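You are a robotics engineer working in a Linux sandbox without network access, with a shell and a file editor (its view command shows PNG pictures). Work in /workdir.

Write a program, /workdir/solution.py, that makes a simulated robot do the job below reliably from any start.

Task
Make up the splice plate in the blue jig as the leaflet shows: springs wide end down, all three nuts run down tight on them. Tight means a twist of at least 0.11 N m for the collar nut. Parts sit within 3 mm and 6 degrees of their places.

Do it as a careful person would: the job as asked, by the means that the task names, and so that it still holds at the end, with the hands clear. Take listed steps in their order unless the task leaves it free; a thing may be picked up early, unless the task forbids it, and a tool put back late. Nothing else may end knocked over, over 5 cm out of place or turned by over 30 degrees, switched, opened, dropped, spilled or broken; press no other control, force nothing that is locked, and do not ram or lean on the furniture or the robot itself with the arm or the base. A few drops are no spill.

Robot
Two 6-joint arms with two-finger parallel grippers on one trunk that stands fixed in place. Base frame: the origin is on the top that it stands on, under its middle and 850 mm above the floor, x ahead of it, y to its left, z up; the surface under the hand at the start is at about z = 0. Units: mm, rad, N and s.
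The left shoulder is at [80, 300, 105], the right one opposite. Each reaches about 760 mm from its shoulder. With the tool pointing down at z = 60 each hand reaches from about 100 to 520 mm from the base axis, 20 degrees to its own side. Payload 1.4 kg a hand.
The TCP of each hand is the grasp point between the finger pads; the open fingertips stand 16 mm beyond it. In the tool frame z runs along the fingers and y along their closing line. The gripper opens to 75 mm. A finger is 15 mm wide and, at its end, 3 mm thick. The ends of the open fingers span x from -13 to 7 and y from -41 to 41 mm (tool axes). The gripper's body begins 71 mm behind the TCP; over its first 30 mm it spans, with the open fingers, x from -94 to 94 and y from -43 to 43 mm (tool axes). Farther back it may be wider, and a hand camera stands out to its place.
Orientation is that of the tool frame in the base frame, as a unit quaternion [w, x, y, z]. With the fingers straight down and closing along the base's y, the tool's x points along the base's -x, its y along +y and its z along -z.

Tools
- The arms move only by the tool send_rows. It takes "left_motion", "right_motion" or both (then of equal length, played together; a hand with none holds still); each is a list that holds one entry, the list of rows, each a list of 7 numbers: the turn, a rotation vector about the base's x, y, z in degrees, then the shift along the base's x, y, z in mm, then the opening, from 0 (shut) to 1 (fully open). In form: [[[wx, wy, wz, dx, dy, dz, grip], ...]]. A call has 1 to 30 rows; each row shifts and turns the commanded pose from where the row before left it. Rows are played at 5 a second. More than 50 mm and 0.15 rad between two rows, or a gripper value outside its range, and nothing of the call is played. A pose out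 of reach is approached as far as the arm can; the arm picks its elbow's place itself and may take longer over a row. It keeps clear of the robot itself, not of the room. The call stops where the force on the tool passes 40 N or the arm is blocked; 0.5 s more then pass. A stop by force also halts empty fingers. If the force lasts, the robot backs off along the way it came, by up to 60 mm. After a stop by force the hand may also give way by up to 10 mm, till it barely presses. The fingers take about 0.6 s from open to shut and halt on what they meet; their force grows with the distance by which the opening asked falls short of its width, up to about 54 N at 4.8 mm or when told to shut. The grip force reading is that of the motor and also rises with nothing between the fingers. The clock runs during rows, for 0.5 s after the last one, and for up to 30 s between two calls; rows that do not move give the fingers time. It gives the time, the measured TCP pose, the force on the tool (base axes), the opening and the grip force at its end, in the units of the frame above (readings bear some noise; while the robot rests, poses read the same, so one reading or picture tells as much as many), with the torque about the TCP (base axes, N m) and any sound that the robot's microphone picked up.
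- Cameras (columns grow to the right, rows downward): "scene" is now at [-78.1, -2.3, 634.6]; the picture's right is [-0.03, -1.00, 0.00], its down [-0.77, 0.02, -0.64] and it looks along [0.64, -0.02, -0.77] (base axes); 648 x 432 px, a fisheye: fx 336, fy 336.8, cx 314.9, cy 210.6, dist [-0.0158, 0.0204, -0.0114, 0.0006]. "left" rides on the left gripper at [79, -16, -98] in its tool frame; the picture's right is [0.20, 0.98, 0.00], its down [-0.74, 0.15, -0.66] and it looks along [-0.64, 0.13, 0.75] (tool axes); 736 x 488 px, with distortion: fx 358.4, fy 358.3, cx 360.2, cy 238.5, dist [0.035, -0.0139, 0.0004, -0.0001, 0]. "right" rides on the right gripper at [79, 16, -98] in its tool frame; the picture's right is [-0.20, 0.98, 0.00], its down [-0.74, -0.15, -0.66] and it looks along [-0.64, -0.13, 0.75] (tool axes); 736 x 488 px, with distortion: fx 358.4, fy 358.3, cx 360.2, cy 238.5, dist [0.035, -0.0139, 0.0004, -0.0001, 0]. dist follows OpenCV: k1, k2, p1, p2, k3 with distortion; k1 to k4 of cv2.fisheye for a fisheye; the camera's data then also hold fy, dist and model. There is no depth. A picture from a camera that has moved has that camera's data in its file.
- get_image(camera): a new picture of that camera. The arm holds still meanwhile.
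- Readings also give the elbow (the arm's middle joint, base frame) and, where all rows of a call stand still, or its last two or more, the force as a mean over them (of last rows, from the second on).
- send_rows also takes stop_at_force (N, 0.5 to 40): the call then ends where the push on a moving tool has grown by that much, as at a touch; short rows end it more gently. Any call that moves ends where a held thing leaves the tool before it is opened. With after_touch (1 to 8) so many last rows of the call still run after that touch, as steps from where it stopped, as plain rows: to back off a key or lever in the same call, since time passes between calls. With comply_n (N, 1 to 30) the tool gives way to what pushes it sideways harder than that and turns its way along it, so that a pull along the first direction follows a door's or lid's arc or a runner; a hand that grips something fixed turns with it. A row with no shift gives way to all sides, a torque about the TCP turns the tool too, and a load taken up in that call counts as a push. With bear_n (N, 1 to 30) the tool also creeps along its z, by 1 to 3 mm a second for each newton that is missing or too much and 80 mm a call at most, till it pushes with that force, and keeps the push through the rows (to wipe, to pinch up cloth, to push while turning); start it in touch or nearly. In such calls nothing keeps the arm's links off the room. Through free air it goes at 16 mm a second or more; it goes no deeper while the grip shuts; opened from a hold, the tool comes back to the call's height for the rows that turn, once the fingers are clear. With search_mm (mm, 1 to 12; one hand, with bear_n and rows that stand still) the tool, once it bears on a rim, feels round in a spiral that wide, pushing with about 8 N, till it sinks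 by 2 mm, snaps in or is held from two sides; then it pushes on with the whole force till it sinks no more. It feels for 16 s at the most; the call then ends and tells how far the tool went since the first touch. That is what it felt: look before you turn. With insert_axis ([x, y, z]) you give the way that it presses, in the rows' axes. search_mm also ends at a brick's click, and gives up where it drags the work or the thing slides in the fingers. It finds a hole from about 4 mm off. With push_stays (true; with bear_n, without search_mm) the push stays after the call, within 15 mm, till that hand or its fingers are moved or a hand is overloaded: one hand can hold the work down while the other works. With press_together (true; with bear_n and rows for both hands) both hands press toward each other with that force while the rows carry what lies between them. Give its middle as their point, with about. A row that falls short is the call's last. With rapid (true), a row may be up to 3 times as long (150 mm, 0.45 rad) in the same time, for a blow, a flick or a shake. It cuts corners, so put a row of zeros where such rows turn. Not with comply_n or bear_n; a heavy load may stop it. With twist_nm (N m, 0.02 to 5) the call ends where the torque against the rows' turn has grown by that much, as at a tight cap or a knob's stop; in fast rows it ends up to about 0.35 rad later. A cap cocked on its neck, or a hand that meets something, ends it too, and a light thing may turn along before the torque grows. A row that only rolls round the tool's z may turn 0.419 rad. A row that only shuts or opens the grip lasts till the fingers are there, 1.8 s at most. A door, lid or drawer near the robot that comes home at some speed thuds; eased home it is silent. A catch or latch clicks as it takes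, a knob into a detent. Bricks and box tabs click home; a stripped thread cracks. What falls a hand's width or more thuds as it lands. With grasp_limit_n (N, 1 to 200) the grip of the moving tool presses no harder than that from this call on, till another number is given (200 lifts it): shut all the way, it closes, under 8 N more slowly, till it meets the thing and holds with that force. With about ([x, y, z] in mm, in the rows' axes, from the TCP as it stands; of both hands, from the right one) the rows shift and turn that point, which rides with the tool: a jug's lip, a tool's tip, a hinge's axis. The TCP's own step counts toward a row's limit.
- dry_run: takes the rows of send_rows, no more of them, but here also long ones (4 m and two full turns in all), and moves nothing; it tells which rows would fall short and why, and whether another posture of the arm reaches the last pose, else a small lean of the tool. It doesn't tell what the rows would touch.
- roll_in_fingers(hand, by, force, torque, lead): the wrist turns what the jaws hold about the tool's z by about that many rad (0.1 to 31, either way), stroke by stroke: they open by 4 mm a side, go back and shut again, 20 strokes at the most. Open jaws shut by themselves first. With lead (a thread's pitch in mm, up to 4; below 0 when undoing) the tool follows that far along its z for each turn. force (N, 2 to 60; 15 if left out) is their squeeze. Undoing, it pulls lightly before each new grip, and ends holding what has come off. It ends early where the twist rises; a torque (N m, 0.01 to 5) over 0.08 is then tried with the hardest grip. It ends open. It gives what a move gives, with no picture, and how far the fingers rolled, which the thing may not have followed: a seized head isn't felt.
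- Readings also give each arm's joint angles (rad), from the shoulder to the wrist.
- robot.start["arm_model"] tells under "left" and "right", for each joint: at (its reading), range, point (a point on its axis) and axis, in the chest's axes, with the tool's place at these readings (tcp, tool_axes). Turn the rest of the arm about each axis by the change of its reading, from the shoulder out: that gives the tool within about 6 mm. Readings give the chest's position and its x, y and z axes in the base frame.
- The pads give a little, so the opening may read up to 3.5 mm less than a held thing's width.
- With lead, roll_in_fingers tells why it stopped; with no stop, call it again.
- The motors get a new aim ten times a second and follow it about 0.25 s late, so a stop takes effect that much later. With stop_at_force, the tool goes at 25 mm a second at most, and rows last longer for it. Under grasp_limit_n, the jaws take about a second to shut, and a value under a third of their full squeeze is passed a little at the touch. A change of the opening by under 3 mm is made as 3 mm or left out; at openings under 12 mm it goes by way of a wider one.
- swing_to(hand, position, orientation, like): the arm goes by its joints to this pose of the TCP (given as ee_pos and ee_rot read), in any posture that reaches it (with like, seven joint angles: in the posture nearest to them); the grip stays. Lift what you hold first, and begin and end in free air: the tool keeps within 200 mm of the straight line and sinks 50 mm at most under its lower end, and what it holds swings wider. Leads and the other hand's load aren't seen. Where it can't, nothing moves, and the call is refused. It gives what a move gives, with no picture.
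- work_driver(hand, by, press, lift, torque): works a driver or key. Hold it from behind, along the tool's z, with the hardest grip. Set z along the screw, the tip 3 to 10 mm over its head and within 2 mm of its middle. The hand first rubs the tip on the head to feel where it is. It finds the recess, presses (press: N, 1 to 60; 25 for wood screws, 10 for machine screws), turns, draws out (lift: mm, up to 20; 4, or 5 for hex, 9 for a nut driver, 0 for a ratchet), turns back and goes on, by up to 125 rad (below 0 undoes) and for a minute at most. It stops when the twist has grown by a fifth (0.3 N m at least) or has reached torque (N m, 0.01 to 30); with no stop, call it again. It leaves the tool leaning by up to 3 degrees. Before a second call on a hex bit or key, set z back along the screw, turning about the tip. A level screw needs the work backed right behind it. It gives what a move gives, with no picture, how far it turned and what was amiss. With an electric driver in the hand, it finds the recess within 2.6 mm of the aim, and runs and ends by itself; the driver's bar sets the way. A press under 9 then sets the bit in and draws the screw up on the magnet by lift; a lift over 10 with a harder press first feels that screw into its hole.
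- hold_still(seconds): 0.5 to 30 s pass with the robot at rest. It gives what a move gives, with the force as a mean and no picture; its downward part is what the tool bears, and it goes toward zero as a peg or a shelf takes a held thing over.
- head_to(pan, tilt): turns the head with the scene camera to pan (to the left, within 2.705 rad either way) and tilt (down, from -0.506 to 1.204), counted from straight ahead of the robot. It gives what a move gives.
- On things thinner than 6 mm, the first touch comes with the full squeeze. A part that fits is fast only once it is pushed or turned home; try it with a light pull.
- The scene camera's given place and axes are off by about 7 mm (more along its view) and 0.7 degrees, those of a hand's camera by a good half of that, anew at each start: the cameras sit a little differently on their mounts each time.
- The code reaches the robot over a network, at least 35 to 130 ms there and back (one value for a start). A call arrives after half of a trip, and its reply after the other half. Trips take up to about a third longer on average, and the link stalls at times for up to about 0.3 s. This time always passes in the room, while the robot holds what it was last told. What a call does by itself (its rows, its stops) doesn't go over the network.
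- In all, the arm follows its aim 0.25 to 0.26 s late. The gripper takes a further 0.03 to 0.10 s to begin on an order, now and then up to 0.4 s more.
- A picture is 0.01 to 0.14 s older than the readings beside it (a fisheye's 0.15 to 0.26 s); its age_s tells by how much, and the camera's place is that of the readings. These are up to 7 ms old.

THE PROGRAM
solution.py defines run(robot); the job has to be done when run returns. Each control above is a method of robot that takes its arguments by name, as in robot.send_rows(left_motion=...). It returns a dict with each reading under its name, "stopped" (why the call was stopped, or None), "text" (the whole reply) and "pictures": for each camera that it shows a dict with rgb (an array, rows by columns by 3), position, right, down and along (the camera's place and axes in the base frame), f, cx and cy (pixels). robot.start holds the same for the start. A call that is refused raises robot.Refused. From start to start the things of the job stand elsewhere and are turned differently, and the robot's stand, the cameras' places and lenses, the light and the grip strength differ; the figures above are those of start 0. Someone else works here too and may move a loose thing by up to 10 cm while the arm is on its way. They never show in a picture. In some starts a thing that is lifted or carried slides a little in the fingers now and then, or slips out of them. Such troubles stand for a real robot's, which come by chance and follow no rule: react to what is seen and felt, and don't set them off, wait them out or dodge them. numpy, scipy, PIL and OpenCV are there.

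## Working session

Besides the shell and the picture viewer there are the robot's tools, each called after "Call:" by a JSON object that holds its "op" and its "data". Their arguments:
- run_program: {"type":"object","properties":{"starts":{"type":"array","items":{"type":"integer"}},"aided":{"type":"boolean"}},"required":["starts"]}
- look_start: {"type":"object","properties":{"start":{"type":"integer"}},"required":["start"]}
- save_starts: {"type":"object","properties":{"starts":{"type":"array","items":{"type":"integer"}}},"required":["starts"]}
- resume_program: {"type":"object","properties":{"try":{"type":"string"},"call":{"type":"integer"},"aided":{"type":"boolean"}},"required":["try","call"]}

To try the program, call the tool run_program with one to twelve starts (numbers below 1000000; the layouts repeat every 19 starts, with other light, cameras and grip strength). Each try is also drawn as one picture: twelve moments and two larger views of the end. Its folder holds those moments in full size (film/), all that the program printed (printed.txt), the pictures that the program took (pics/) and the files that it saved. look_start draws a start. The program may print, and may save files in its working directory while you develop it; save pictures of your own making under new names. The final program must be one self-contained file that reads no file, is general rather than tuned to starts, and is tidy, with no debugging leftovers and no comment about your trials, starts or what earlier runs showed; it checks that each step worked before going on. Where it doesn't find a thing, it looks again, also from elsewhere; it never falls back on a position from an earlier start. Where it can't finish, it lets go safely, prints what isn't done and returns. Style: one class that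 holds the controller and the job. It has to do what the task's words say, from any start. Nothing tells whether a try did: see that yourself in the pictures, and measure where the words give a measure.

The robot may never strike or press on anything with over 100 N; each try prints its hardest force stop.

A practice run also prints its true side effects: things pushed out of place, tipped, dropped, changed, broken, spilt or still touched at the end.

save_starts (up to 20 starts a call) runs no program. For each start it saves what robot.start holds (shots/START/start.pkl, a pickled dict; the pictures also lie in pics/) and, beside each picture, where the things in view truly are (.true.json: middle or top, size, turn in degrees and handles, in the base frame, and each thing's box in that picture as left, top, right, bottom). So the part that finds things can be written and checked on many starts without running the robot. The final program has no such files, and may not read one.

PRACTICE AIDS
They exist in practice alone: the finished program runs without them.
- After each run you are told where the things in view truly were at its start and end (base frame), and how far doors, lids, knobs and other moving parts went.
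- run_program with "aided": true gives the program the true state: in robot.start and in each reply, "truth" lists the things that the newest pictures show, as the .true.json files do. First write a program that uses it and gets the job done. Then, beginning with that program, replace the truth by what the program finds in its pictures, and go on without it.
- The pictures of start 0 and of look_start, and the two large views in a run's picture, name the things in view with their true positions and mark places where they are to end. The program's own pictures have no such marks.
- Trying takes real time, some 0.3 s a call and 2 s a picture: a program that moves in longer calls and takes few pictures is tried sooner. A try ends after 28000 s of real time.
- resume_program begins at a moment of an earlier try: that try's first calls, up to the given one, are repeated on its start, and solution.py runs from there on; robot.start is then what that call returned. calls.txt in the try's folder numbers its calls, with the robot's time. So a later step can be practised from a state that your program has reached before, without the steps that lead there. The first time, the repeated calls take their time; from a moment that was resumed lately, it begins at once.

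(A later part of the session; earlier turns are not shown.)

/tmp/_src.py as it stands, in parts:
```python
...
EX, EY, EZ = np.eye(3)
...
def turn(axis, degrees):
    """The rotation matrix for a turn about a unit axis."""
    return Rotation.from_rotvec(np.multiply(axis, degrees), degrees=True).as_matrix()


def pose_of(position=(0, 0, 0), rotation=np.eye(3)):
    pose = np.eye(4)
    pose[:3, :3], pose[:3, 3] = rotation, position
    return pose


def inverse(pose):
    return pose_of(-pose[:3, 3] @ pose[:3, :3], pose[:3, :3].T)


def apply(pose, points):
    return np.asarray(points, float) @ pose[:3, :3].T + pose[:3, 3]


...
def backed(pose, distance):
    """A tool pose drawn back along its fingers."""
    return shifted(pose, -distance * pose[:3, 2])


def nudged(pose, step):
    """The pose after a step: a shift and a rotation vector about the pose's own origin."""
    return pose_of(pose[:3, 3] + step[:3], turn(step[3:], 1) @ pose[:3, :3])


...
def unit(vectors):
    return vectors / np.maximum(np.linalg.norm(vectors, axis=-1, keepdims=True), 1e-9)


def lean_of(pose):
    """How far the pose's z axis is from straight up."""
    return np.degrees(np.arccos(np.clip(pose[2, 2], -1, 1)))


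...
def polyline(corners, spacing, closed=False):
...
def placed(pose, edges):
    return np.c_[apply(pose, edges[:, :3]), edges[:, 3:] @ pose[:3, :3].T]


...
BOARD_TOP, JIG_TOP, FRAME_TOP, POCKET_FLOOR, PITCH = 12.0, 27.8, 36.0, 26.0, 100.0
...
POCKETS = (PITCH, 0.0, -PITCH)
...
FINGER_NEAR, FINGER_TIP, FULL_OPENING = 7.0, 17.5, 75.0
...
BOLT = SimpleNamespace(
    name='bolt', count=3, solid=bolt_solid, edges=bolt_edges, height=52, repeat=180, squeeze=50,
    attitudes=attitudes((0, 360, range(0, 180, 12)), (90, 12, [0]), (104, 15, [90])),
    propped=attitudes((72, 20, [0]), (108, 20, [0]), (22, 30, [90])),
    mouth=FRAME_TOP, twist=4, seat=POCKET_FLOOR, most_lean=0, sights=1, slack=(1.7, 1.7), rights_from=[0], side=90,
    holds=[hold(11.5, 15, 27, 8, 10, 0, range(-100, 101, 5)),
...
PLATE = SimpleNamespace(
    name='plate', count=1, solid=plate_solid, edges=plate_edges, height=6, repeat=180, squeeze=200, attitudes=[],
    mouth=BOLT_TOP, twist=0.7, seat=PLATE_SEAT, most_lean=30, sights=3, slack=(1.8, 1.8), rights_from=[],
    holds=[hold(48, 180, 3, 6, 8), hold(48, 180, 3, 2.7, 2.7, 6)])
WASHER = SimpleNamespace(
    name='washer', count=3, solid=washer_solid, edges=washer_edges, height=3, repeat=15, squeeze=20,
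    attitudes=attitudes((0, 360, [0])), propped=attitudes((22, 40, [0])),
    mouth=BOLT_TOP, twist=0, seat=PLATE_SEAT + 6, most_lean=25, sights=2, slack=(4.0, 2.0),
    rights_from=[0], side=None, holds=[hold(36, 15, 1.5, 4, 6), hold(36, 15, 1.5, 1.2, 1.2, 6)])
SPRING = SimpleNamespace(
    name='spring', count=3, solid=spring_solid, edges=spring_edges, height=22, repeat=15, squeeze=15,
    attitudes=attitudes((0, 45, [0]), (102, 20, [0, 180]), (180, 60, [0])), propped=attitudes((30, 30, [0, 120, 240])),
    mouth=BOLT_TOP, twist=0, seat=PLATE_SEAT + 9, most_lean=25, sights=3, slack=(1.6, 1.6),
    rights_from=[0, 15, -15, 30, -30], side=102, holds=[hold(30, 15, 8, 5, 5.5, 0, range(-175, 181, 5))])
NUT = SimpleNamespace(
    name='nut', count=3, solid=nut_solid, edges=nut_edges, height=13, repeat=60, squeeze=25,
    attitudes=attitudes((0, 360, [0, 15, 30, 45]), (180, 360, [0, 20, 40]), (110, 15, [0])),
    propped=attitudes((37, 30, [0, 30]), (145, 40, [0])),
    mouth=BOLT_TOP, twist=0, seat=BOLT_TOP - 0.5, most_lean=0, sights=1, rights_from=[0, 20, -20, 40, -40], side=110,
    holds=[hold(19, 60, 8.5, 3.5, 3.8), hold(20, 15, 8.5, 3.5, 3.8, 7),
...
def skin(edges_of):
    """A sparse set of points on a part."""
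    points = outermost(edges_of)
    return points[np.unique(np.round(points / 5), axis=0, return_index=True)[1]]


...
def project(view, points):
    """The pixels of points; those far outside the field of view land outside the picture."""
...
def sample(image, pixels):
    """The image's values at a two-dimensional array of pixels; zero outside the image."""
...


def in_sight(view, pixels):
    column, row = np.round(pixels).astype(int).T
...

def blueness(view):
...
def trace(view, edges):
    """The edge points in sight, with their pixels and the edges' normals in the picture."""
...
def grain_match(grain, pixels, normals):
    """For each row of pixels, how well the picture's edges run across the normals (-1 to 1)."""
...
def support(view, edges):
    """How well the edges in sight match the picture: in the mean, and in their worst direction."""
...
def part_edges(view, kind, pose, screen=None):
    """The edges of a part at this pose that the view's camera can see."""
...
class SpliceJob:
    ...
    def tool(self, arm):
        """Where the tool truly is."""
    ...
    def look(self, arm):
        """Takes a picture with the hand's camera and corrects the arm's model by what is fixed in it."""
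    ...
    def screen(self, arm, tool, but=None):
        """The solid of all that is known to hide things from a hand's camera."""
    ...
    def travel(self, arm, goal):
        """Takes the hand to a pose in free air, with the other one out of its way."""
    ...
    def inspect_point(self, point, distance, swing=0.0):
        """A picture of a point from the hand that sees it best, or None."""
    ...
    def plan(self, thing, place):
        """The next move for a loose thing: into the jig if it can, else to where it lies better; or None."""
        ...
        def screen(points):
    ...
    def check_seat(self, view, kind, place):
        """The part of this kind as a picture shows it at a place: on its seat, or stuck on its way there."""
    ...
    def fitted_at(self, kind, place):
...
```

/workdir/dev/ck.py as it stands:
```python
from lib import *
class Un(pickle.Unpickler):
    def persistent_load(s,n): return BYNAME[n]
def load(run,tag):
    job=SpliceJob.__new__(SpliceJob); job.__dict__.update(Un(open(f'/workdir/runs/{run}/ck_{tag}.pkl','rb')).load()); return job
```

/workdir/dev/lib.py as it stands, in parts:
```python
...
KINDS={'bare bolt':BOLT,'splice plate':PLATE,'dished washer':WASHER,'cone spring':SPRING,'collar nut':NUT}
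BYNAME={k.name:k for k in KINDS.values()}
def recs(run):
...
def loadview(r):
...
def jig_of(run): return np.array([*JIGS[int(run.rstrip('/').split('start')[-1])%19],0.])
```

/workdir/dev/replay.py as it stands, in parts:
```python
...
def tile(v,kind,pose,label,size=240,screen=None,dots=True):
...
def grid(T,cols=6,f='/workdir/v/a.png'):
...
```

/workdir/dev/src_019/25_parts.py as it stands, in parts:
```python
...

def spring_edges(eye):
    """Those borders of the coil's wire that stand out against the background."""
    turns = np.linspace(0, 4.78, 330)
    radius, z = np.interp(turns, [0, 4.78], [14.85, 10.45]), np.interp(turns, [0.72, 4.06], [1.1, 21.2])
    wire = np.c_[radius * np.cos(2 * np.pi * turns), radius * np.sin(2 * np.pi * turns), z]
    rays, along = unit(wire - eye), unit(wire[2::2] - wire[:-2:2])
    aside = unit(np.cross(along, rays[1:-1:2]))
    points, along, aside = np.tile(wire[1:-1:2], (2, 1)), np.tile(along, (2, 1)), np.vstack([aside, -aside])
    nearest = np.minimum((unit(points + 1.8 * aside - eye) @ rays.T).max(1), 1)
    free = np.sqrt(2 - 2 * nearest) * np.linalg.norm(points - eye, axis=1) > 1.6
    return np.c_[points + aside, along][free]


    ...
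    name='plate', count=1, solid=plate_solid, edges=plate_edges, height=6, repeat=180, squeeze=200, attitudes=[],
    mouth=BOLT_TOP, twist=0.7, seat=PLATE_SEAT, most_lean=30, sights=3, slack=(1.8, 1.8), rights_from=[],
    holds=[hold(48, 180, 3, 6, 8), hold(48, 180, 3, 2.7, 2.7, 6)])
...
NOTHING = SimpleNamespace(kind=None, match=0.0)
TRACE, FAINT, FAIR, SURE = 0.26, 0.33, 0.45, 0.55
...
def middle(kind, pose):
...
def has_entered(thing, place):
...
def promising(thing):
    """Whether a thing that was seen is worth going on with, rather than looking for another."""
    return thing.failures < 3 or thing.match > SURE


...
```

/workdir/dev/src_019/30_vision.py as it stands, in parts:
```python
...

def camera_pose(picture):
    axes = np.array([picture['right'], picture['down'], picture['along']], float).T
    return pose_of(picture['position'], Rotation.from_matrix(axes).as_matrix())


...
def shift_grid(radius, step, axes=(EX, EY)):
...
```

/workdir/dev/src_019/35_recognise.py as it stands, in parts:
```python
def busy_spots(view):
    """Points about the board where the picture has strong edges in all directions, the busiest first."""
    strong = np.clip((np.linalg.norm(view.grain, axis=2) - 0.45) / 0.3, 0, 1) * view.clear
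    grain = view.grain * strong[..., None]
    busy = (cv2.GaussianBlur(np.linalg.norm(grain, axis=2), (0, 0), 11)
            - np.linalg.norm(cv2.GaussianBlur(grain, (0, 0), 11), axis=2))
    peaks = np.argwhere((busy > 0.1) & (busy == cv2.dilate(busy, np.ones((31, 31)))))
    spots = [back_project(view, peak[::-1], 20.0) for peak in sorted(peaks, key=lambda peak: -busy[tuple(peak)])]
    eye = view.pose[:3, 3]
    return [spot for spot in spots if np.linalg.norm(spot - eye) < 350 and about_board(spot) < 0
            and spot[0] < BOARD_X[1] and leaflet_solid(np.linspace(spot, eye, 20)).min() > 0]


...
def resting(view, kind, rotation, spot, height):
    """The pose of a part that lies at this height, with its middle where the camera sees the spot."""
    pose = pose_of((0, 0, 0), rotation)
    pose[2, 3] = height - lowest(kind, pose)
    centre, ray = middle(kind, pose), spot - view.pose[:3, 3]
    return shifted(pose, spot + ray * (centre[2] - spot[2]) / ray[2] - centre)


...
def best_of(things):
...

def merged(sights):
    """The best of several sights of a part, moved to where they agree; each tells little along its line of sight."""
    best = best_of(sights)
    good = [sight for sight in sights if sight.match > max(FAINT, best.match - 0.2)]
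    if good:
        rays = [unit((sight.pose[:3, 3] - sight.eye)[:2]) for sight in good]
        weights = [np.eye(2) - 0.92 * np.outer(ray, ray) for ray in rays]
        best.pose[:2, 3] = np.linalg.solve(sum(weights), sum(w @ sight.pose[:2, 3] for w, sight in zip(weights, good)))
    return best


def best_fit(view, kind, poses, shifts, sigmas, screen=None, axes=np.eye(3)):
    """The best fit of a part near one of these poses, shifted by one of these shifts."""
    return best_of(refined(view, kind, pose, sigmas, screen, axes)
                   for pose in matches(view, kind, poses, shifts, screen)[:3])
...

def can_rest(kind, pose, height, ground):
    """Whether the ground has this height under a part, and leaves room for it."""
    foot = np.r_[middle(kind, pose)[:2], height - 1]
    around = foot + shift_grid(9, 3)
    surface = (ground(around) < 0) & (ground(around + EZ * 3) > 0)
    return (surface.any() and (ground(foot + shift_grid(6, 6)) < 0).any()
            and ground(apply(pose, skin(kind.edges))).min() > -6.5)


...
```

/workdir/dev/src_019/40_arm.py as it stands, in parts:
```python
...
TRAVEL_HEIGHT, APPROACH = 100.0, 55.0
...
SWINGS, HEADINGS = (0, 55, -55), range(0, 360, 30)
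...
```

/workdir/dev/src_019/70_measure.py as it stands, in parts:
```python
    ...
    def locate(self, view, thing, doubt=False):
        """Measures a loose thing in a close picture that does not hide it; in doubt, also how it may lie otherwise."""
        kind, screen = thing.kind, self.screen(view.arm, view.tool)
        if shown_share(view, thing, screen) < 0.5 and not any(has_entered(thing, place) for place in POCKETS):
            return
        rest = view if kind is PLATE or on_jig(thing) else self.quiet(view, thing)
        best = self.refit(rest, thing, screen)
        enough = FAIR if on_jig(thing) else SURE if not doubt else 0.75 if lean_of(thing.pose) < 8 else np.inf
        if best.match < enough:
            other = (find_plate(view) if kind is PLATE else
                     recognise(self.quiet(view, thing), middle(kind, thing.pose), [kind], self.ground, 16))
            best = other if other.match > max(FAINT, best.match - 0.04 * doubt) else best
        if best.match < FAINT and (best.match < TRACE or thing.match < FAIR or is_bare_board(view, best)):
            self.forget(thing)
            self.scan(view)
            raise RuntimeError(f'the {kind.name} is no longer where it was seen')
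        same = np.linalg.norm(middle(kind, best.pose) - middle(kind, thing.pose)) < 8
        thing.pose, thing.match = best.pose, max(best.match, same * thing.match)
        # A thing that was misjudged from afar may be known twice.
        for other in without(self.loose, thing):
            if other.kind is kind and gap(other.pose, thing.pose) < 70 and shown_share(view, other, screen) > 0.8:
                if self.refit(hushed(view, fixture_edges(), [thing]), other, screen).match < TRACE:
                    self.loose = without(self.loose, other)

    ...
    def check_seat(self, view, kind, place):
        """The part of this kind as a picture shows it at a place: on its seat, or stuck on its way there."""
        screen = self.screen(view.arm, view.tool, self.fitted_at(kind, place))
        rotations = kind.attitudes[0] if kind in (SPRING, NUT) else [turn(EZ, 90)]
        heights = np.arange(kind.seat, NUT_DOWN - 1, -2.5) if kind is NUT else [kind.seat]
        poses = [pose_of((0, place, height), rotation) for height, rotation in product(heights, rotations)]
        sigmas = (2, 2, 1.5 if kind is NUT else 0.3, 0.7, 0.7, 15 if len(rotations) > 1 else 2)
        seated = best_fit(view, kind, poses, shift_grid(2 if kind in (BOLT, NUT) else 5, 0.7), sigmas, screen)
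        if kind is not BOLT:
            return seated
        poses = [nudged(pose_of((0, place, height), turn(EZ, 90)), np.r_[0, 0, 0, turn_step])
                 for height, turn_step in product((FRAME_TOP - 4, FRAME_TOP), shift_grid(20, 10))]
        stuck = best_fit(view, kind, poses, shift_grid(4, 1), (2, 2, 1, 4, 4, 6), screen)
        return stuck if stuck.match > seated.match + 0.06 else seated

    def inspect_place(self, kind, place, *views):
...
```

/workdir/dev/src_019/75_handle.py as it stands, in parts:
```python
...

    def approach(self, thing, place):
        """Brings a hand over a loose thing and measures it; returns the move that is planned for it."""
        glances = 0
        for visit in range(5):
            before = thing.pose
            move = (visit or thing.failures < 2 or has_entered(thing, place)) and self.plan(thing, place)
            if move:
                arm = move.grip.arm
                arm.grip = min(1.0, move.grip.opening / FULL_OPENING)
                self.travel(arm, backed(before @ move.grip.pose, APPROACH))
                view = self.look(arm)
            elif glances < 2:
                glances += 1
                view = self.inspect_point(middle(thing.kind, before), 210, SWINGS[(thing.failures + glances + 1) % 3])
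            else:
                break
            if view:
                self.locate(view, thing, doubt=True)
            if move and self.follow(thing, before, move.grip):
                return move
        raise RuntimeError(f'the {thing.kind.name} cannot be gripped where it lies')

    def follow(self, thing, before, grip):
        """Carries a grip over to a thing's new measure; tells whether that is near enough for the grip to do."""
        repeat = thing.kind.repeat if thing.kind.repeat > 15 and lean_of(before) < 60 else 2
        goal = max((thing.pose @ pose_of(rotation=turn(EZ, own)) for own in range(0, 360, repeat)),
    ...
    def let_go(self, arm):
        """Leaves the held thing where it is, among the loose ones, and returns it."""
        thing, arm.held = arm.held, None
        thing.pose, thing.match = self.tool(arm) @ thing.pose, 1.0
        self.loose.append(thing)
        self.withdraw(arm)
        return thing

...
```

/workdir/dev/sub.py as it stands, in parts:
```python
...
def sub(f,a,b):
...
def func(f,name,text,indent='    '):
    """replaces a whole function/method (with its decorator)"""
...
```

```bash
cd /workdir/dev; cat > pres.py <<'E'
from ck import *
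import random
turns=np.linspace(0.8,4.1,120); r=np.interp(turns,[0,4.78],[14.85,10.45]); z=np.interp(turns,[0.72,4.06],[1.1,21.2]); a=2*np.pi*turns
WIRE=np.c_[r*np.cos(a),r*np.sin(a),z,-np.sin(a),np.cos(a),0*a]
def gm(v,e,g):
    _,px,nn=trace(v,e)
    return grain_match(g,px[None],nn).mean() if len(px)>=6 else 0
def feats(v,s,screen):
    k,pose,eye=s.kind,s.pose,v.pose[:3,3]; e=part_edges(v,k,pose,screen); h=e[:,2]-pose[2,3]; F={}
    if k is SPRING:
        w=placed(pose,WIRE); F['coil']=gm(v,w[((w[:,:2]-pose[:2,3])@unit((eye-pose[:3,3])[:2]))>-2],v.soft_grain)
        F['hi8']=gm(v,e[h>8],v.grain); F['hi14']=gm(v,e[h>14],v.grain); F['mid']=gm(v,e[(h>5)&(h<18)],v.grain)
        d=(e[:,:2]-pose[:2,3])@unit((eye-pose[:3,3])[:2]); F['near5']=gm(v,e[(h>5)&(d>-2)],v.grain)
    if k is BOLT:
        F['tip']=gm(v,e[h>49.5],v.grain); F['hi20']=gm(v,e[h>20],v.grain); F['hi35']=gm(v,e[h>35],v.grain); F['hi20w']=support(v,e[h>20])[1]
    if k is NUT:
        F['top']=gm(v,e[h>11],v.grain); F['hi3']=gm(v,e[h>3],v.grain)
    return F,len(trace(v,e)[0])/len(e)
out=[]; random.seed(1)
for run in sorted(glob.glob('/workdir/runs/01[678]_start*'))[int(sys.argv[1])::2]:
    try: job=load(os.path.basename(run),'bolt100'); V=recs(run)
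    except Exception as e: continue
    J=jig_of(run); C=[]
    for r_ in V:
        if r_['tag'] not in('inspect_point','check_set') or r_['held']: continue
        F=[(BYNAME[k],p) for k,p in r_['fitted']]
        for place in POCKETS:
            tgt=np.array([0,place,50.]); l=apply(inverse(r_['pose']),tgt)
            if np.linalg.norm(l)>235 or abs(l[0]/l[2])>.6: continue
            here=[k for k,p in F if abs(p[1,3]-place)<10 or k is PLATE]
            T=[KINDS[t['name']] for t in r_['truth'] if t['name'] in KINDS and np.hypot(*(t['centre']-J-tgt)[:2])<8]
            T+=[BYNAME[k] for k,p in r_['loose'] if np.hypot(*(p[:3,3]-tgt)[:2])<8]
            have=lambda k: any(k is x for x in here+T)
            top=[k for k in (BOLT,WASHER,SPRING,NUT) if have(k)]; n=len(top)
            if n==1 and not have(PLATE): C.append((r_,place,BOLT,1)); continue
            if n>2: C.append((r_,place,top[-1],1))
            if n in(0,2,3): C.append((r_,place,(BOLT,WASHER,SPRING,NUT)[n],0))
    random.shuffle(C); cnt=Counter()
    for r_,place,k,pos in C:
        if cnt[k.name,pos]>=(6 if k is SPRING else 4 if k is BOLT else 2): continue
        v=loadview(r_); v.arm=job.arms[r_['side']=='right']; job.fitted=[SimpleNamespace(kind=BYNAME[kk],pose=p,place=round(p[1,3],-2)) for kk,p in r_['fitted']]
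        if in_sight(v,project(v,apply(pose_of((0,place,k.seat)),skin(k.edges)))).mean()<.9: continue
        cnt[k.name,pos]+=1
        s=job.check_seat(v,k,place)
        if not s.kind: continue
        F,sh=feats(v,s,job.screen(v.arm,v.tool,job.fitted_at(k,place)))
        from replay import tile
        out.append(dict(k=k.name,pos=pos,match=s.match,F=F,sh=sh,run=os.path.basename(run),n=r_['n'],place=place,tag=r_['tag'],img=tile(v,k,s.pose,'',size=160,dots=False)))
pickle.dump(out,open(f'pres{sys.argv[1]}.pkl','wb'))
E
export OMP_NUM_THREADS=1 OPENBLAS_NUM_THREADS=1; time (python pres.py 0 & python pres.py 1; wait)
cat > pres2.py <<'E'
from replay import *
O=pickle.load(open('pres0.pkl','rb'))+pickle.load(open('pres1.pkl','rb'))
for k in('spring','bolt','nut'):
    for f in['match']+list([o for o in O if o['k']==k][0]['F']):
        g=lambda o:o['match'] if f=='match' else o['F'][f]
        A=np.array([g(o) for o in O if o['k']==k and not o['pos']]); P=np.array([g(o) for o in O if o['k']==k and o['pos']])
        print(k,f,len(A),'absent',np.percentile(A,[50,90,97,100]),len(P),'present',np.percentile(P,[0,3,10,50]))
E
python pres2.py
```

```text
spring match 216 absent [0.39 0.49 0.53 0.56] 210 present [0.12 0.55 0.6  0.68]
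spring coil 216 absent [0.17 0.25 0.29 0.37] 210 present [-0.05  0.47  0.53  0.63]
spring hi8 216 absent [0.41 0.53 0.58 0.63] 210 present [0.25 0.61 0.65 0.76]
spring hi14 216 absent [0.42 0.54 0.6  0.64] 210 present [0.25 0.61 0.66 0.77]
spring mid 216 absent [0.36 0.55 0.6  0.68] 210 present [0.1  0.43 0.53 0.71]
spring near5 216 absent [0.35 0.49 0.55 0.65] 210 present [0.2  0.57 0.63 0.75]
bolt match 88 absent [0.46 0.54 0.57 0.58] 144 present [0.21 0.25 0.3  0.56]
bolt tip 88 absent [0.   0.29 0.34 0.6 ] 144 present [-0.05  0.24  0.38  0.58]
bolt hi20 88 absent [0.44 0.51 0.53 0.62] 144 present [0.14 0.36 0.5  0.64]
bolt hi35 88 absent [0.3  0.41 0.45 0.5 ] 144 present [-0.06  0.34  0.46  0.63]
bolt hi20w 88 absent [0.2  0.34 0.36 0.38] 144 present [-0.05  0.2   0.34  0.51]
nut match 70 absent [0.37 0.45 0.48 0.53] 57 present [-0.04  0.35  0.55  0.66]
nut top 70 absent [0.26 0.34 0.38 0.41] 57 present [0.07 0.41 0.64 0.73]
nut hi3 70 absent [0.27 0.37 0.39 0.41] 57 present [0.04 0.41 0.62 0.73]
real	1m7.655s
user	2m7.772s
sys	0m3.822s
```

```bash
cd /workdir/dev; cat > pres3.py <<'E'
from replay import *
O=pickle.load(open('pres0.pkl','rb'))+pickle.load(open('pres1.pkl','rb')); T=[]
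def row(k,pos,f,n=8,rev=False):
    g=lambda o:o['match'] if f=='match' else o['F'][f]
    for o in sorted([o for o in O if o['k']==k and o['pos']==pos],key=g,reverse=rev)[:n]:
        im=o['img'].copy(); cv2.putText(im,f"{o['run'][1:3]}_{o['run'][9:]} {o['n']} {o['tag'][:3]}",(2,12),0,.4,(0,255,255),1); cv2.putText(im,f"m{o['match']:.2f} {f}{g(o):.2f} s{o['sh']:.1f}",(2,154),0,.4,(0,255,255),1); T.append(im)
row('spring',1,'coil'); row('spring',0,'coil',rev=True); row('bolt',1,'tip',16); row('bolt',0,'tip',rev=True); row('nut',1,'top')
grid(T,8)
B=[o for o in O if o['k']=='bolt']
for tag in('inspect_point','check_set'):
    print(tag,np.percentile([o['match'] for o in B if o['pos'] and o['tag']==tag] or [0],[0,3,10,50]),np.percentile([o['F']['tip'] for o in B if o['pos'] and o['tag']==tag] or [0],[0,3,10,50]),sum(o['tag']==tag for o in B))
E
python pres3.py
```

```text
inspect_point [0.21 0.22 0.25 0.39] [0.   0.09 0.3  0.62] 105
check_set [0.27 0.32 0.46 0.63] [-0.05  0.31  0.41  0.57] 127
```

View /workdir/v/a.png

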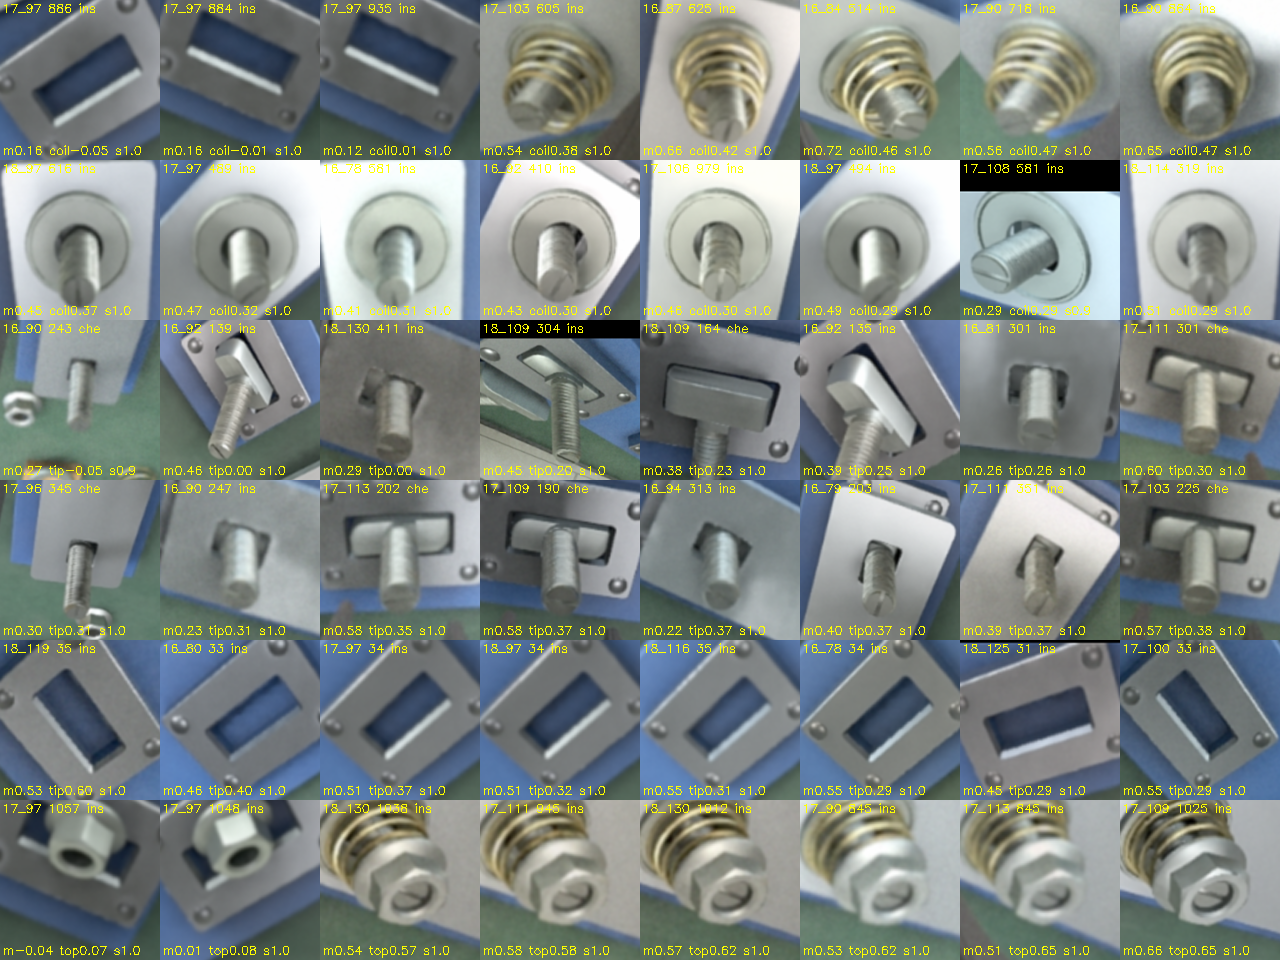

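```bash
cd /workdir/dev; cat > pres4.py <<'E'
from replay import *
O=[o for o in pickle.load(open('pres0.pkl','rb'))+pickle.load(open('pres1.pkl','rb')) if o['k']=='bolt']
cache={}
for o in O:
    if o['run'] not in cache: cache={o['run']:{r['n']:r for r in recs('/workdir/runs/'+o['run'])}}
    v=loadview(cache[o['run']][o['n']]); b=blueness(v)
    for z in (30,34):
        pts=np.array(list(product((-3,0,3),o['place']+np.arange(-12,13,3),[z])))
        o['F'][f'b{z}']=sample(b,project(v,pts)[None]).mean()
for f in('b30','b34'):
    A=np.array([o['F'][f] for o in O if not o['pos']]); P=np.array([o['F'][f] for o in O if o['pos']])
    print(f,'absent',np.percentile(A,[0,3,10,50]),'present',np.percentile(P,[50,90,97,100]))
E
OMP_NUM_THREADS=1 python pres4.py; sed -n 1,200p ../src/20_shapes.py | grep -n "def \|^[A-Z]" 
```

```text
b30 absent [0.18 0.49 0.59 0.8 ] present [0. 0. 0. 0.]
b34 absent [0.21 0.57 0.63 0.82] present [0. 0. 0. 0.]
5:def polyline(corners, spacing, closed=False):
15:def rectangle(x, y, half_x, half_y, z, spacing):
21:def circle(radius, z, count):
27:def flanks(radius, bottom, top, eye, spacing=2.0):
34:def placed(pose, edges):
38:def box(points, half_x, half_y, bottom, top, x=0.0, y=0.0):
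43:def tube(points, outer, inner, bottom, top):
49:def unhidden(edges, eye, solid, depth):
57:BOARD_TOP, JIG_TOP, FRAME_TOP, POCKET_FLOOR, PITCH = 12.0, 27.8, 36.0, 26.0, 100.0
58:BOLT_TOP, PLATE_SEAT = POCKET_FLOOR + 52, 37.0
59:BOARD_X, BOARD_Y = (-100.0, 290.0), 425.0
60:POCKETS = (PITCH, 0.0, -PITCH)
61:STRIP_TOP, BLOCK_TOP, BATTEN_TOP = 18.0, 21.0, 24.0
62:GROUND_HEIGHTS = (0.0, BOARD_TOP, STRIP_TOP, BLOCK_TOP, POCKET_FLOOR + 1, BATTEN_TOP + 6, FRAME_TOP, PLATE_SEAT + 6)
64:RESTS = ([(0, y, 24, 10, BLOCK_TOP) for y in (-255, -320, -385)] + [(0, y, 34, 6, BATTEN_TOP) for y in (233, 353)]
67:BEVEL, ROUNDING = 1.1, 2.7
68:LEAFLET_FOOT, LEAFLET_BACK, LEAFLET_SIDE, LEAFLET_TOP, LEAFLET_SLOPE = 96.0, 290.0, 210.0, 277.0, 0.506
71:def leaflet_solid(points):
79:def jig_solid(points):
85:def board_solid(points):
89:def about_board(points):
94:def clutter_solid(points):
100:def rests_solid(points):
104:def fixtures_solid(points):
108:def board_edges():
113:def facing(edges, eye):
118:def blue_edges(eye):
127:def jig_edges(eye):
134:def fixture_edges():
148:FINGER_Z = np.array([-60.0, -48.0, -30.0, -11.0, 0.0, 15.0, 16.0])
149:FINGER_OUTER = np.array([24.0, 23.5, 16.1, 8.1, 5.95, 3.3, 3.1])
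150:FINGER_INNER = 3.9 * (16 - FINGER_Z) / 68 - 0.4
151:FINGER_FAR = np.array([-70.0, -62.0, -46.5, -29.9, -20.3, -4.1, -3.0])
152:FINGER_NEAR, FINGER_TIP, FULL_OPENING = 7.0, 17.5, 75.0
155:def finger_edges(opening):
169:def finger_corners(opening, side):
175:def finger_solid(points, opening):
182:def hand_solid(points, opening):
188:def hand_points(opening):
190:    def block(*ranges):
```

```bash
cd /workdir/dev; cat t138.py t138b.py t138c.py; sed -n 1,55p ../src/20_shapes.py; grep -n "resting(" ../src/*.py; grep -n "vars(" ../src/*.py; sed -n 1,30p ../src/10_geometry.py; cat ../src/40_arm.py | tail -32
```

```text
from replay import *
R=Rep('019_start138'); j=R.job
for n in (17,20,22,28): R.look(n)
for n in (32,35,38,41,44,47,50,53):
    v=R.look(n); j.scan(v)
for t in j.loose: print(t.kind.name,'%.2f'%t.match,middle(t.kind,t.pose),lean_of(t.pose))
for n in (56,58,71,74,91,94,96,108,115,133,135,137,149,155,174,178): R.look(n,30)
print(j.state[:3],j.state[3:16],[a.calibrated for a in j.arms])
j.loose=[t for t in j.loose if t.kind is not BOLT or t.pose[0,3]>100]
j.fitted=[SimpleNamespace(kind=BOLT,place=p,pose=pose_of((0,p,26),turn(EZ,90))) for p in (100,0)]
for a in j.arms: a.trim=np.eye(4)
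pickle.dump((j.state,j.stand,[(a.mount,a.calibrated) for a in j.arms],[(t.kind.name,t.pose,t.match) for t in j.loose]),open('s138.pkl','wb'))
b=[t for t in j.loose if t.kind is BOLT][0]
m=j.plan(b,-100.); print(m and (m.grip.lean,m.grip.hold.level,m.grip.taking,m.direct))
for sw in SWINGS: print(j.vantage(j.arms[0],middle(BOLT,b.pose),210,sw)[0])
mont([R.P[n][1]+'.png' for n in (35,38,41,178)],scale=.8)
from replay import *
R=Rep('019_start138'); j=R.job; V={}
for n in R.P: V[n]=R.look(n,75 if n<55 else 30)
up=SimpleNamespace(kind=BOLT,pose=pose_of((161,327,12),turn(EZ,-27)),match=.41,failures=0)
T=[]
for n in (35,41,178):
    v=V[n]; q=j.quiet(v); a=j.refit(q,up); b=recognise(q,middle(BOLT,up.pose),[BOLT],j.ground,16)
    print(n,v.pose[:3,3],'up %.2f'%a.match,middle(BOLT,a.pose),'rec %.2f'%b.match,middle(BOLT,b.pose),lean_of(b.pose))
    T+=[tile(v,BOLT,a.pose,'up %.2f'%a.match),tile(v,BOLT,b.pose,'rec %.2f'%b.match)]
    for m in V:
        if m in (35,41,178): print('   rec in',m,'%.2f'%np.mean(support(V[m],part_edges(V[m],BOLT,b.pose))),'%.2f'%j.refit(j.quiet(V[m]),b).match)
grid(T)
j.loose=[up]; m=j.plan(up,-100.); print(m and (m.grip.lean,m.grip.hold.level,m.grip.taking,m.direct))
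print(V[174].pose[:3,3])
from replay import *
import time
R=Rep('019_start138'); j=R.job; V={}
for n in R.P:
    V[n]=R.look(n,75 if n<55 else 30)
    if n in(32,35,38,41,44,47,50,53): j.scan(V[n])
j.loose=[t for t in j.loose if t.kind is not BOLT]
j.fitted=[SimpleNamespace(kind=BOLT,place=p,pose=pose_of((0,p,26),turn(EZ,90))) for p in (100,0)]
arm=j.arms[0]; print('trim',step_between(j.tool(arm),inverse(arm.trim)@j.tool(arm)))
for p in ((161,327),(163,328),(165,329.5),(168,332),(172,335),(178,340),(185,345)):
    up=SimpleNamespace(kind=BOLT,pose=pose_of((*p,12),turn(EZ,-27)),match=.41,failures=0); L=j.loose; j.loose=L+[up]
    t0=time.time(); m=j.plan(up,-100.)
    print(p,m and (m.grip.lean,m.grip.hold.level,m.grip.give,round(m.grip.taking,1),np.degrees(j.joints_at(arm,up.pose@m.grip.pose)).round()),'%.1f s'%(time.time()-t0)); j.loose=L
up=SimpleNamespace(kind=BOLT,pose=pose_of((163,328,12),turn(EZ,-27)),match=.54,failures=0); j.loose.append(up)
j.locate(V[178],up,doubt=True); print(up.match,middle(BOLT,up.pose),lean_of(up.pose),bearing(up.pose[:3,0]))
for dx in (-3,0,3,6):
  for dy in (-3,0,3):
    b=recognise(j.quiet(V[178],up),np.array([163+dx,328+dy,38.]),[BOLT],j.ground,16); print('%.2f'%b.match,middle(BOLT,b.pose).round(),round(lean_of(b.pose)),end=' | ')
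# --------------------------------------------------------------------------------------- shapes
# An edge list has a row for each point on an edge: its place and the edge's direction there.
# A solid is a function that tells how far points lie outside a body (below zero inside it).

def polyline(corners, spacing, closed=False):
    corners = np.array(corners, float)
    rows = []
    for start, end in zip(corners, np.roll(corners, -1, 0) if closed else corners[1:]):
        count = max(1, round(np.linalg.norm(end - start) / spacing))
        along = (np.arange(count)[:, None] + 0.5) / count
        rows.append(np.c_[start + along * (end - start), np.tile(unit(end - start), (count, 1))])
    return np.vstack(rows)


def rectangle(x, y, half_x, half_y, z, spacing):
    """A level rectangle, anticlockwise seen from above."""
    return polyline([(x + i * half_x, y + j * half_y, z) for i, j in ((-1, -1), (1, -1), (1, 1), (-1, 1))],
                    spacing, closed=True)


def circle(radius, z, count):
    angle = np.arange(count) * 2 * np.pi / count
    cos, sin, zero = np.cos(angle), np.sin(angle), np.zeros(count)
    return np.c_[radius * cos, radius * sin, zero + z, -sin, cos, zero]


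def flanks(radius, bottom, top, eye, spacing=2.0):
    """The two lines that bound an upright cylinder as seen from the eye."""
    angles = np.arctan2(eye[1], eye[0]) + np.array([-1, 1]) * np.arccos(min(1, radius / (np.hypot(*eye[:2]) + 1e-6)))
    return np.vstack([polyline([(radius * np.cos(angle), radius * np.sin(angle), z) for z in (bottom, top)], spacing)
                      for angle in angles])


def placed(pose, edges):
    return np.c_[apply(pose, edges[:, :3]), edges[:, 3:] @ pose[:3, :3].T]


def box(points, half_x, half_y, bottom, top, x=0.0, y=0.0):
    return np.maximum(np.maximum(np.abs(points[..., 0] - x) - half_x, np.abs(points[..., 1] - y) - half_y),
                      np.maximum(bottom - points[..., 2], points[..., 2] - top))


def tube(points, outer, inner, bottom, top):
    radius = np.hypot(points[..., 0], points[..., 1])
    return np.maximum(np.maximum(radius - outer, inner - radius),
                      np.maximum(bottom - points[..., 2], points[..., 2] - top))


def unhidden(edges, eye, solid, depth):
    """The edges whose line of sight to the eye does not pass through a solid within depth."""
    path = edges[:, None, :3] + np.geomspace(0.8, depth, 22)[:, None] * unit(eye - edges[:, :3])[:, None]
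    return edges[solid(path).min(1) > -0.25]


# The fixtures.
../src/35_recognise.py:46:def resting(view, kind, rotation, spot, height):
../src/35_recognise.py:122:        pose = resting(view, kind, rough[:3, :3], middle(kind, rough), height)
../src/35_recognise.py:126:            thing.pose = resting(view, kind, thing.pose[:3, :3], middle(kind, thing.pose), height)
../src/35_recognise.py:137:    poses = [resting(view, kind, turn(EZ, yaw) @ thing.rough[:3, :3] @ turn(EZ, own), middle(kind, thing.pose),
../src/35_recognise.py:153:            poses = [resting(view, kind, rotation, spot, BOARD_TOP) for rotation in rotations]
../src/35_recognise.py:43:    return SimpleNamespace(**{**vars(view), 'grain': grain, 'soft_grain': cv2.GaussianBlur(grain, (0, 0), 1.0)})
../src/70_measure.py:49:        bare = SimpleNamespace(**{**vars(view), 'clear': np.ones_like(view.clear)})
"""Make up the splice plate in the blue jig: bolts, plate, washers, springs, nuts.

Everything is planned in the jig's frame: the origin lies on the bench under the middle pocket,
x points to the leaflet, y along the jig and z up. Lengths are in mm, angles in degrees unless
they are joint angles, and poses are 4 x 4 matrices. The arms' readings are several mm and degrees
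off, so a joint-space correction is learned from the hand cameras' views of the jig and the board,
and every part is measured by fitting its outline to a close picture before it is gripped or set in.
"""
from collections import Counter
from contextlib import suppress
from functools import lru_cache, partial
from itertools import groupby, product
from types import SimpleNamespace

import cv2
import numpy as np
from scipy.spatial.transform import Rotation

EX, EY, EZ = np.eye(3)


# ------------------------------------------------------------------------------------- geometry

def turn(axis, degrees):
    """The rotation matrix for a turn about a unit axis."""
    return Rotation.from_rotvec(np.multiply(axis, degrees), degrees=True).as_matrix()


def pose_of(position=(0, 0, 0), rotation=np.eye(3)):
    pose = np.eye(4)
    return pose_of(arm_points(base, joints)[2] - rotation @ WRIST_IN_TOOL, rotation)


def joints_for(base, pose):
    """The joint angles for a tool pose; beyond reach the elbow comes out straight."""
    wrist = apply(pose, WRIST_IN_TOOL) - [base[0], base[1], SHOULDER_UP]
    azimuth = np.arctan2(wrist[1], wrist[0])
    local = spin(2, -azimuth) @ pose[:3, :3]
    slope = np.arctan2(local[0, 2], local[2, 2]) % (2 * np.pi)
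    out = np.hypot(*wrist[:2]) - SHOULDER_OUT - WRIST_LINK * np.sin(slope)
    up = wrist[2] - WRIST_LINK * np.cos(slope)
    bend = np.arccos(np.clip((out ** 2 + up ** 2 - UPPER_ARM ** 2 - FOREARM ** 2) / (2 * UPPER_ARM * FOREARM), -1, 1))
    shoulder = np.arctan2(out, up) - np.arctan2(FOREARM * np.sin(bend), UPPER_ARM + FOREARM * np.cos(bend))
    return np.array([azimuth, shoulder, bend, slope - shoulder - bend - ELBOW_KINK,
                     np.arcsin(np.clip(-local[1, 2], -1, 1)), np.arctan2(local[1, 0], local[1, 1])])


def pointing(yaw, lean=0.0, sway=0.0):
    """The tool's rotation: fingers down, leaning away from the camera and swayed along their closing line."""
    return spin(2, np.radians(yaw)) @ DOWN @ spin(1, -np.radians(lean)) @ spin(0, np.radians(sway))


def joint_errors(joints, errors):
    """How far the true joint angles are from those read: six offsets, and four joints' sag."""
    slopes = np.cumsum(joints[1:4]) + [0, 0, ELBOW_KINK]
    lever = np.sin(slopes)
    sag = [0, lever[0] + 0.7 * lever[1] - 1, lever[1] - 1 + 0.4 * lever[2], lever[2], np.sin(joints[4]), 0]
    return np.radians(errors[:6] + np.r_[0, errors[6:10], 0] * sag)


ERROR_SIGMAS = np.r_[1.2, 2.0, 2.5, 2.5, 2.0, 3.0, 0.8, 0.8, 0.8, 0.8, 1.5, 1.5, 1.5]
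```

```bash
cd /workdir/dev; cat > /tmp/ed1.py <<'E'
import sys; sys.path.insert(0,'/workdir/dev')
from sub import *
# --- presence test
sub('25_parts.py','''def spring_edges(eye):
    """Those borders of the coil's wire that stand out against the background."""
    turns = np.linspace(0, 4.78, 330)
    radius, z = np.interp(turns, [0, 4.78], [14.85, 10.45]), np.interp(turns, [0.72, 4.06], [1.1, 21.2])
    wire = np.c_[radius * np.cos(2 * np.pi * turns), radius * np.sin(2 * np.pi * turns), z]
''','''def spring_wire(turns):
    """Points on the middle of the coil's wire, so many turns from its wide end."""
    radius, z = np.interp(turns, [0, 4.78], [14.85, 10.45]), np.interp(turns, [0.72, 4.06], [1.1, 21.2])
    return np.c_[radius * np.cos(2 * np.pi * turns), radius * np.sin(2 * np.pi * turns), z]


def spring_edges(eye):
    """Those borders of the coil's wire that stand out against the background."""
    wire = spring_wire(np.linspace(0, 4.78, 330))
''')
sub('30_vision.py','''def camera_pose(picture):''','''def altered(view, **changes):
    return SimpleNamespace(**{**vars(view), **changes})


def camera_pose(picture):''')
sub('35_recognise.py','''SimpleNamespace(**{**vars(view), 'grain': grain, 'soft_grain': cv2.GaussianBlur(grain, (0, 0), 1.0)})''','''altered(view, grain=grain, soft_grain=cv2.GaussianBlur(grain, (0, 0), 1.0))''')
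sub('70_measure.py','''SimpleNamespace(**{**vars(view), 'clear': np.ones_like(view.clear)})''','''altered(view, clear=np.ones_like(view.clear))''')
sub('35_recognise.py','''def can_rest(''','''def is_feigned(view, thing, place):
    """Whether a part that seems to be at a place owes its match only to the pocket or to the parts below it."""
    if thing.kind is BOLT:
        pocket = shift_grid(12, 3, [EY]) + [0, place, FRAME_TOP - 2]
        return sample(blueness(view), project(view, pocket)[None]).mean() > 0.15
    if thing.kind is SPRING:
        wire = placed(thing.pose, polyline(spring_wire(np.linspace(0.8, 4.1, 120)), 3))
        in_front = (wire[:, :2] - thing.pose[:2, 3]) @ unit((thing.eye - thing.pose[:3, 3])[:2]) > -2
        return support(altered(view, grain=view.soft_grain), wire[in_front])[0] < 0.35
    if thing.kind is NUT:
        edges = part_edges(view, NUT, thing.pose)
        return support(view, edges[edges[:, 2] > thing.pose[2, 3] + 3])[0] < 0.44
    return False


def can_rest(''')
sub('70_measure.py','''        seated = best_fit(view, kind, poses, shift_grid(2 if kind in (BOLT, NUT) else 5, 0.7), sigmas, screen)
        if kind is not BOLT:
            return seated
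        poses = [nudged(pose_of((0, place, height), turn(EZ, 90)), np.r_[0, 0, 0, turn_step])
                 for height, turn_step in product((FRAME_TOP - 4, FRAME_TOP), shift_grid(20, 10))]
        stuck = best_fit(view, kind, poses, shift_grid(4, 1), (2, 2, 1, 4, 4, 6), screen)
        return stuck if stuck.match > seated.match + 0.06 else seated
''','''        seen = best_fit(view, kind, poses, shift_grid(2 if kind in (BOLT, NUT) else 5, 0.7), sigmas, screen)
        if kind is BOLT:
            poses = [nudged(pose_of((0, place, height), turn(EZ, 90)), np.r_[0, 0, 0, turn_step])
                     for height, turn_step in product((FRAME_TOP - 4, FRAME_TOP), shift_grid(20, 10))]
            stuck = best_fit(view, kind, poses, shift_grid(4, 1), (2, 2, 1, 4, 4, 6), screen)
            seen = stuck if stuck.match > seen.match + 0.06 else seen
        return NOTHING if is_feigned(view, seen, place) else seen
''')
# --- robust merge
func('35_recognise.py','merged','''
def merged(sights):
    """The best of several sights of a part, moved to where they agree; each tells little along its line of sight."""
    best = best_of(sights)
    good = [sight for sight in sights if sight.match > max(FAINT, best.match - 0.2)]
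    if len(good) > 2:
        median = np.median([sight.pose[:2, 3] for sight in good], 0)
        good = [sight for sight in good if np.linalg.norm(sight.pose[:2, 3] - median) < 3] or good
    if good:
        rays = [unit((sight.pose[:3, 3] - sight.eye)[:2]) for sight in good]
        weights = [np.eye(2) - 0.92 * np.outer(ray, ray) for ray in rays]
        best.pose[:2, 3] = np.linalg.solve(sum(weights), sum(w @ sight.pose[:2, 3] for w, sight in zip(weights, good)))
    return best
''',indent='')
sub('25_parts.py','sights=3, slack=(1.8, 1.8)','sights=3, slack=(2.4, 1.8)')
# --- upright guess
sub('35_recognise.py','''def resting(view, kind, rotation, spot, height):
    """The pose of a part that lies at this height, with its middle where the camera sees the spot."""''','''def resting(eye, kind, rotation, spot, height):
    """The pose of a part that lies at this height, with its middle where the eye sees the spot."""''')
sub('35_recognise.py','spot - view.pose[:3, 3]\n    return shifted','spot - eye\n    return shifted')
sub('35_recognise.py','pose = resting(view, kind, rough','pose = resting(view.pose[:3, 3], kind, rough')
sub('35_recognise.py','thing.pose = resting(view, kind,','thing.pose = resting(thing.eye, kind,')
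sub('35_recognise.py','poses = [resting(view, kind, turn','poses = [resting(thing.eye, kind, turn')
sub('35_recognise.py','poses = [resting(view, kind, rotation','poses = [resting(view.pose[:3, 3], kind, rotation')
sub('70_measure.py','thing.pose, thing.match = best.pose, max(best.match, same * thing.match)','thing.pose, thing.match, thing.eye = best.pose, max(best.match, same * thing.match), view.pose[:3, 3]')
sub('75_handle.py','thing.pose, thing.match = self.tool(arm) @ thing.pose, 1.0','thing.pose, thing.match, thing.eye = self.tool(arm) @ thing.pose, 1.0, self.tool(arm)[:3, 3]')
func('75_handle.py','approach','''
    def approach(self, thing, place):
        """Brings a hand over a loose thing and measures it; returns the move that is planned for it."""
        kind, swings, guessed = thing.kind, [SWINGS[(thing.failures + glance) % 3] for glance in (1, 2)], False
        for visit in range(6):
            before, view = thing.pose, None
            move = (visit or thing.failures < 2 or has_entered(thing, place)) and self.plan(thing, place)
            if move:
                arm = move.grip.arm
                arm.grip = min(1.0, move.grip.opening / FULL_OPENING)
                self.travel(arm, backed(before @ move.grip.pose, APPROACH))
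                view = self.look(arm)
            elif swings:
                view = self.inspect_point(middle(kind, before), 210, swings.pop())
            elif lean_of(before) > 8 and not guessed:
                # What seems to lie out of reach may stand upright, nearer by on the same line of sight.
                thing.pose, guessed = resting(thing.eye, kind, np.eye(3), middle(kind, before), BOARD_TOP), True
            else:
                break
            if view:
                self.locate(view, thing, doubt=True)
            if move and self.follow(thing, before, move.grip):
                return move
        raise RuntimeError(f'the {kind.name} cannot be gripped where it lies')
''')
# --- job
sub('25_parts.py','return thing.failures < 3 or thing.match > SURE','return thing.failures < (6 if thing.match > SURE else 3)')
E
python /tmp/ed1.py; grep -n "SWINGS =\|SWINGS,\|^SWINGS\|TRAVEL_HEIGHT," ../src/*.py | head; sed -n 1,25p ../src/40_arm.py
```

```text
../src/40_arm.py:12:TRAVEL_HEIGHT, APPROACH = 100.0, 55.0
../src/40_arm.py:20:SWINGS, HEADINGS = (0, 55, -55), range(0, 360, 30)
../src/50_job.py:23:        self.unseen, self.tried, self.touch_ups, self.reviewed = dict.fromkeys(SWINGS, LOOKOUTS), [], Counter(), set()
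../src/60_plan.py:212:    def search(self, kinds, least_match, swings=SWINGS, near=None):
../src/85_job.py:29:            self.unseen = dict.fromkeys(SWINGS, LOOKOUTS[np.linalg.norm(LOOKOUTS - lost_at, axis=1).argsort()])
../src/85_job.py:95:        trouble, self.tried, self.unseen = None, [], dict.fromkeys(SWINGS, LOOKOUTS)
# ------------------------------------------------------------------------------------------ arm
# Joint angles: azimuth, shoulder, elbow bend, wrist pitch, wrist yaw, roll.

SHOULDER_OUT, SHOULDER_UP, UPPER_ARM, FOREARM, WRIST_LINK = 20.0, 105.0, 264.05, 252.2, 74.0
ELBOW_KINK = np.radians(13.77)
WRIST_IN_TOOL = np.array([-43.0, 0.0, -167.0])
JOINT_LOW = np.radians([-140, -85, 14, -86, -86, -116])
JOINT_HIGH = np.radians([140, 115, 158, 86.5, 86, 116])
DOWN = np.diag([-1.0, 1.0, -1.0])
STILL = np.zeros(6)
PARKED, TUCKED = np.radians([-19, 95, 78, 0]), np.radians([-22, 85, 80, 0])
TRAVEL_HEIGHT, APPROACH = 100.0, 55.0
STRIDE, PRESS, MOST_LAG, TOUCH = 2.5, 4.0, 6.0, 6.0
SURVEY = ((-40, 130), (-20, 310), (100, 440), (190, 340), (50, 0),
          (-40, -130), (-20, -330), (100, -250), (110, -430), (200, -340))
LOOKOUTS = np.array([(x, y, 20.0) for x, y in (*SURVEY, *product(range(-110, 280, 40), range(-480, 481, 40)))])
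LOOKOUTS = LOOKOUTS[leaflet_solid(LOOKOUTS) > 10]
RELAY_SPOTS = np.array([(x, y, BOARD_TOP) for x, y in product((-66, -20, 30, 190), range(-390, 391, 30))
                        if x < LEAFLET_FOOT or abs(y) > LEAFLET_SIDE + 70])
SWINGS, HEADINGS = (0, 55, -55), range(0, 360, 30)


def arm_points(base, joints):
    """The elbow, the wrist's pitch joint and the wrist's centre."""
    azimuth, shoulder, bend, pitch = joints[:4]
```

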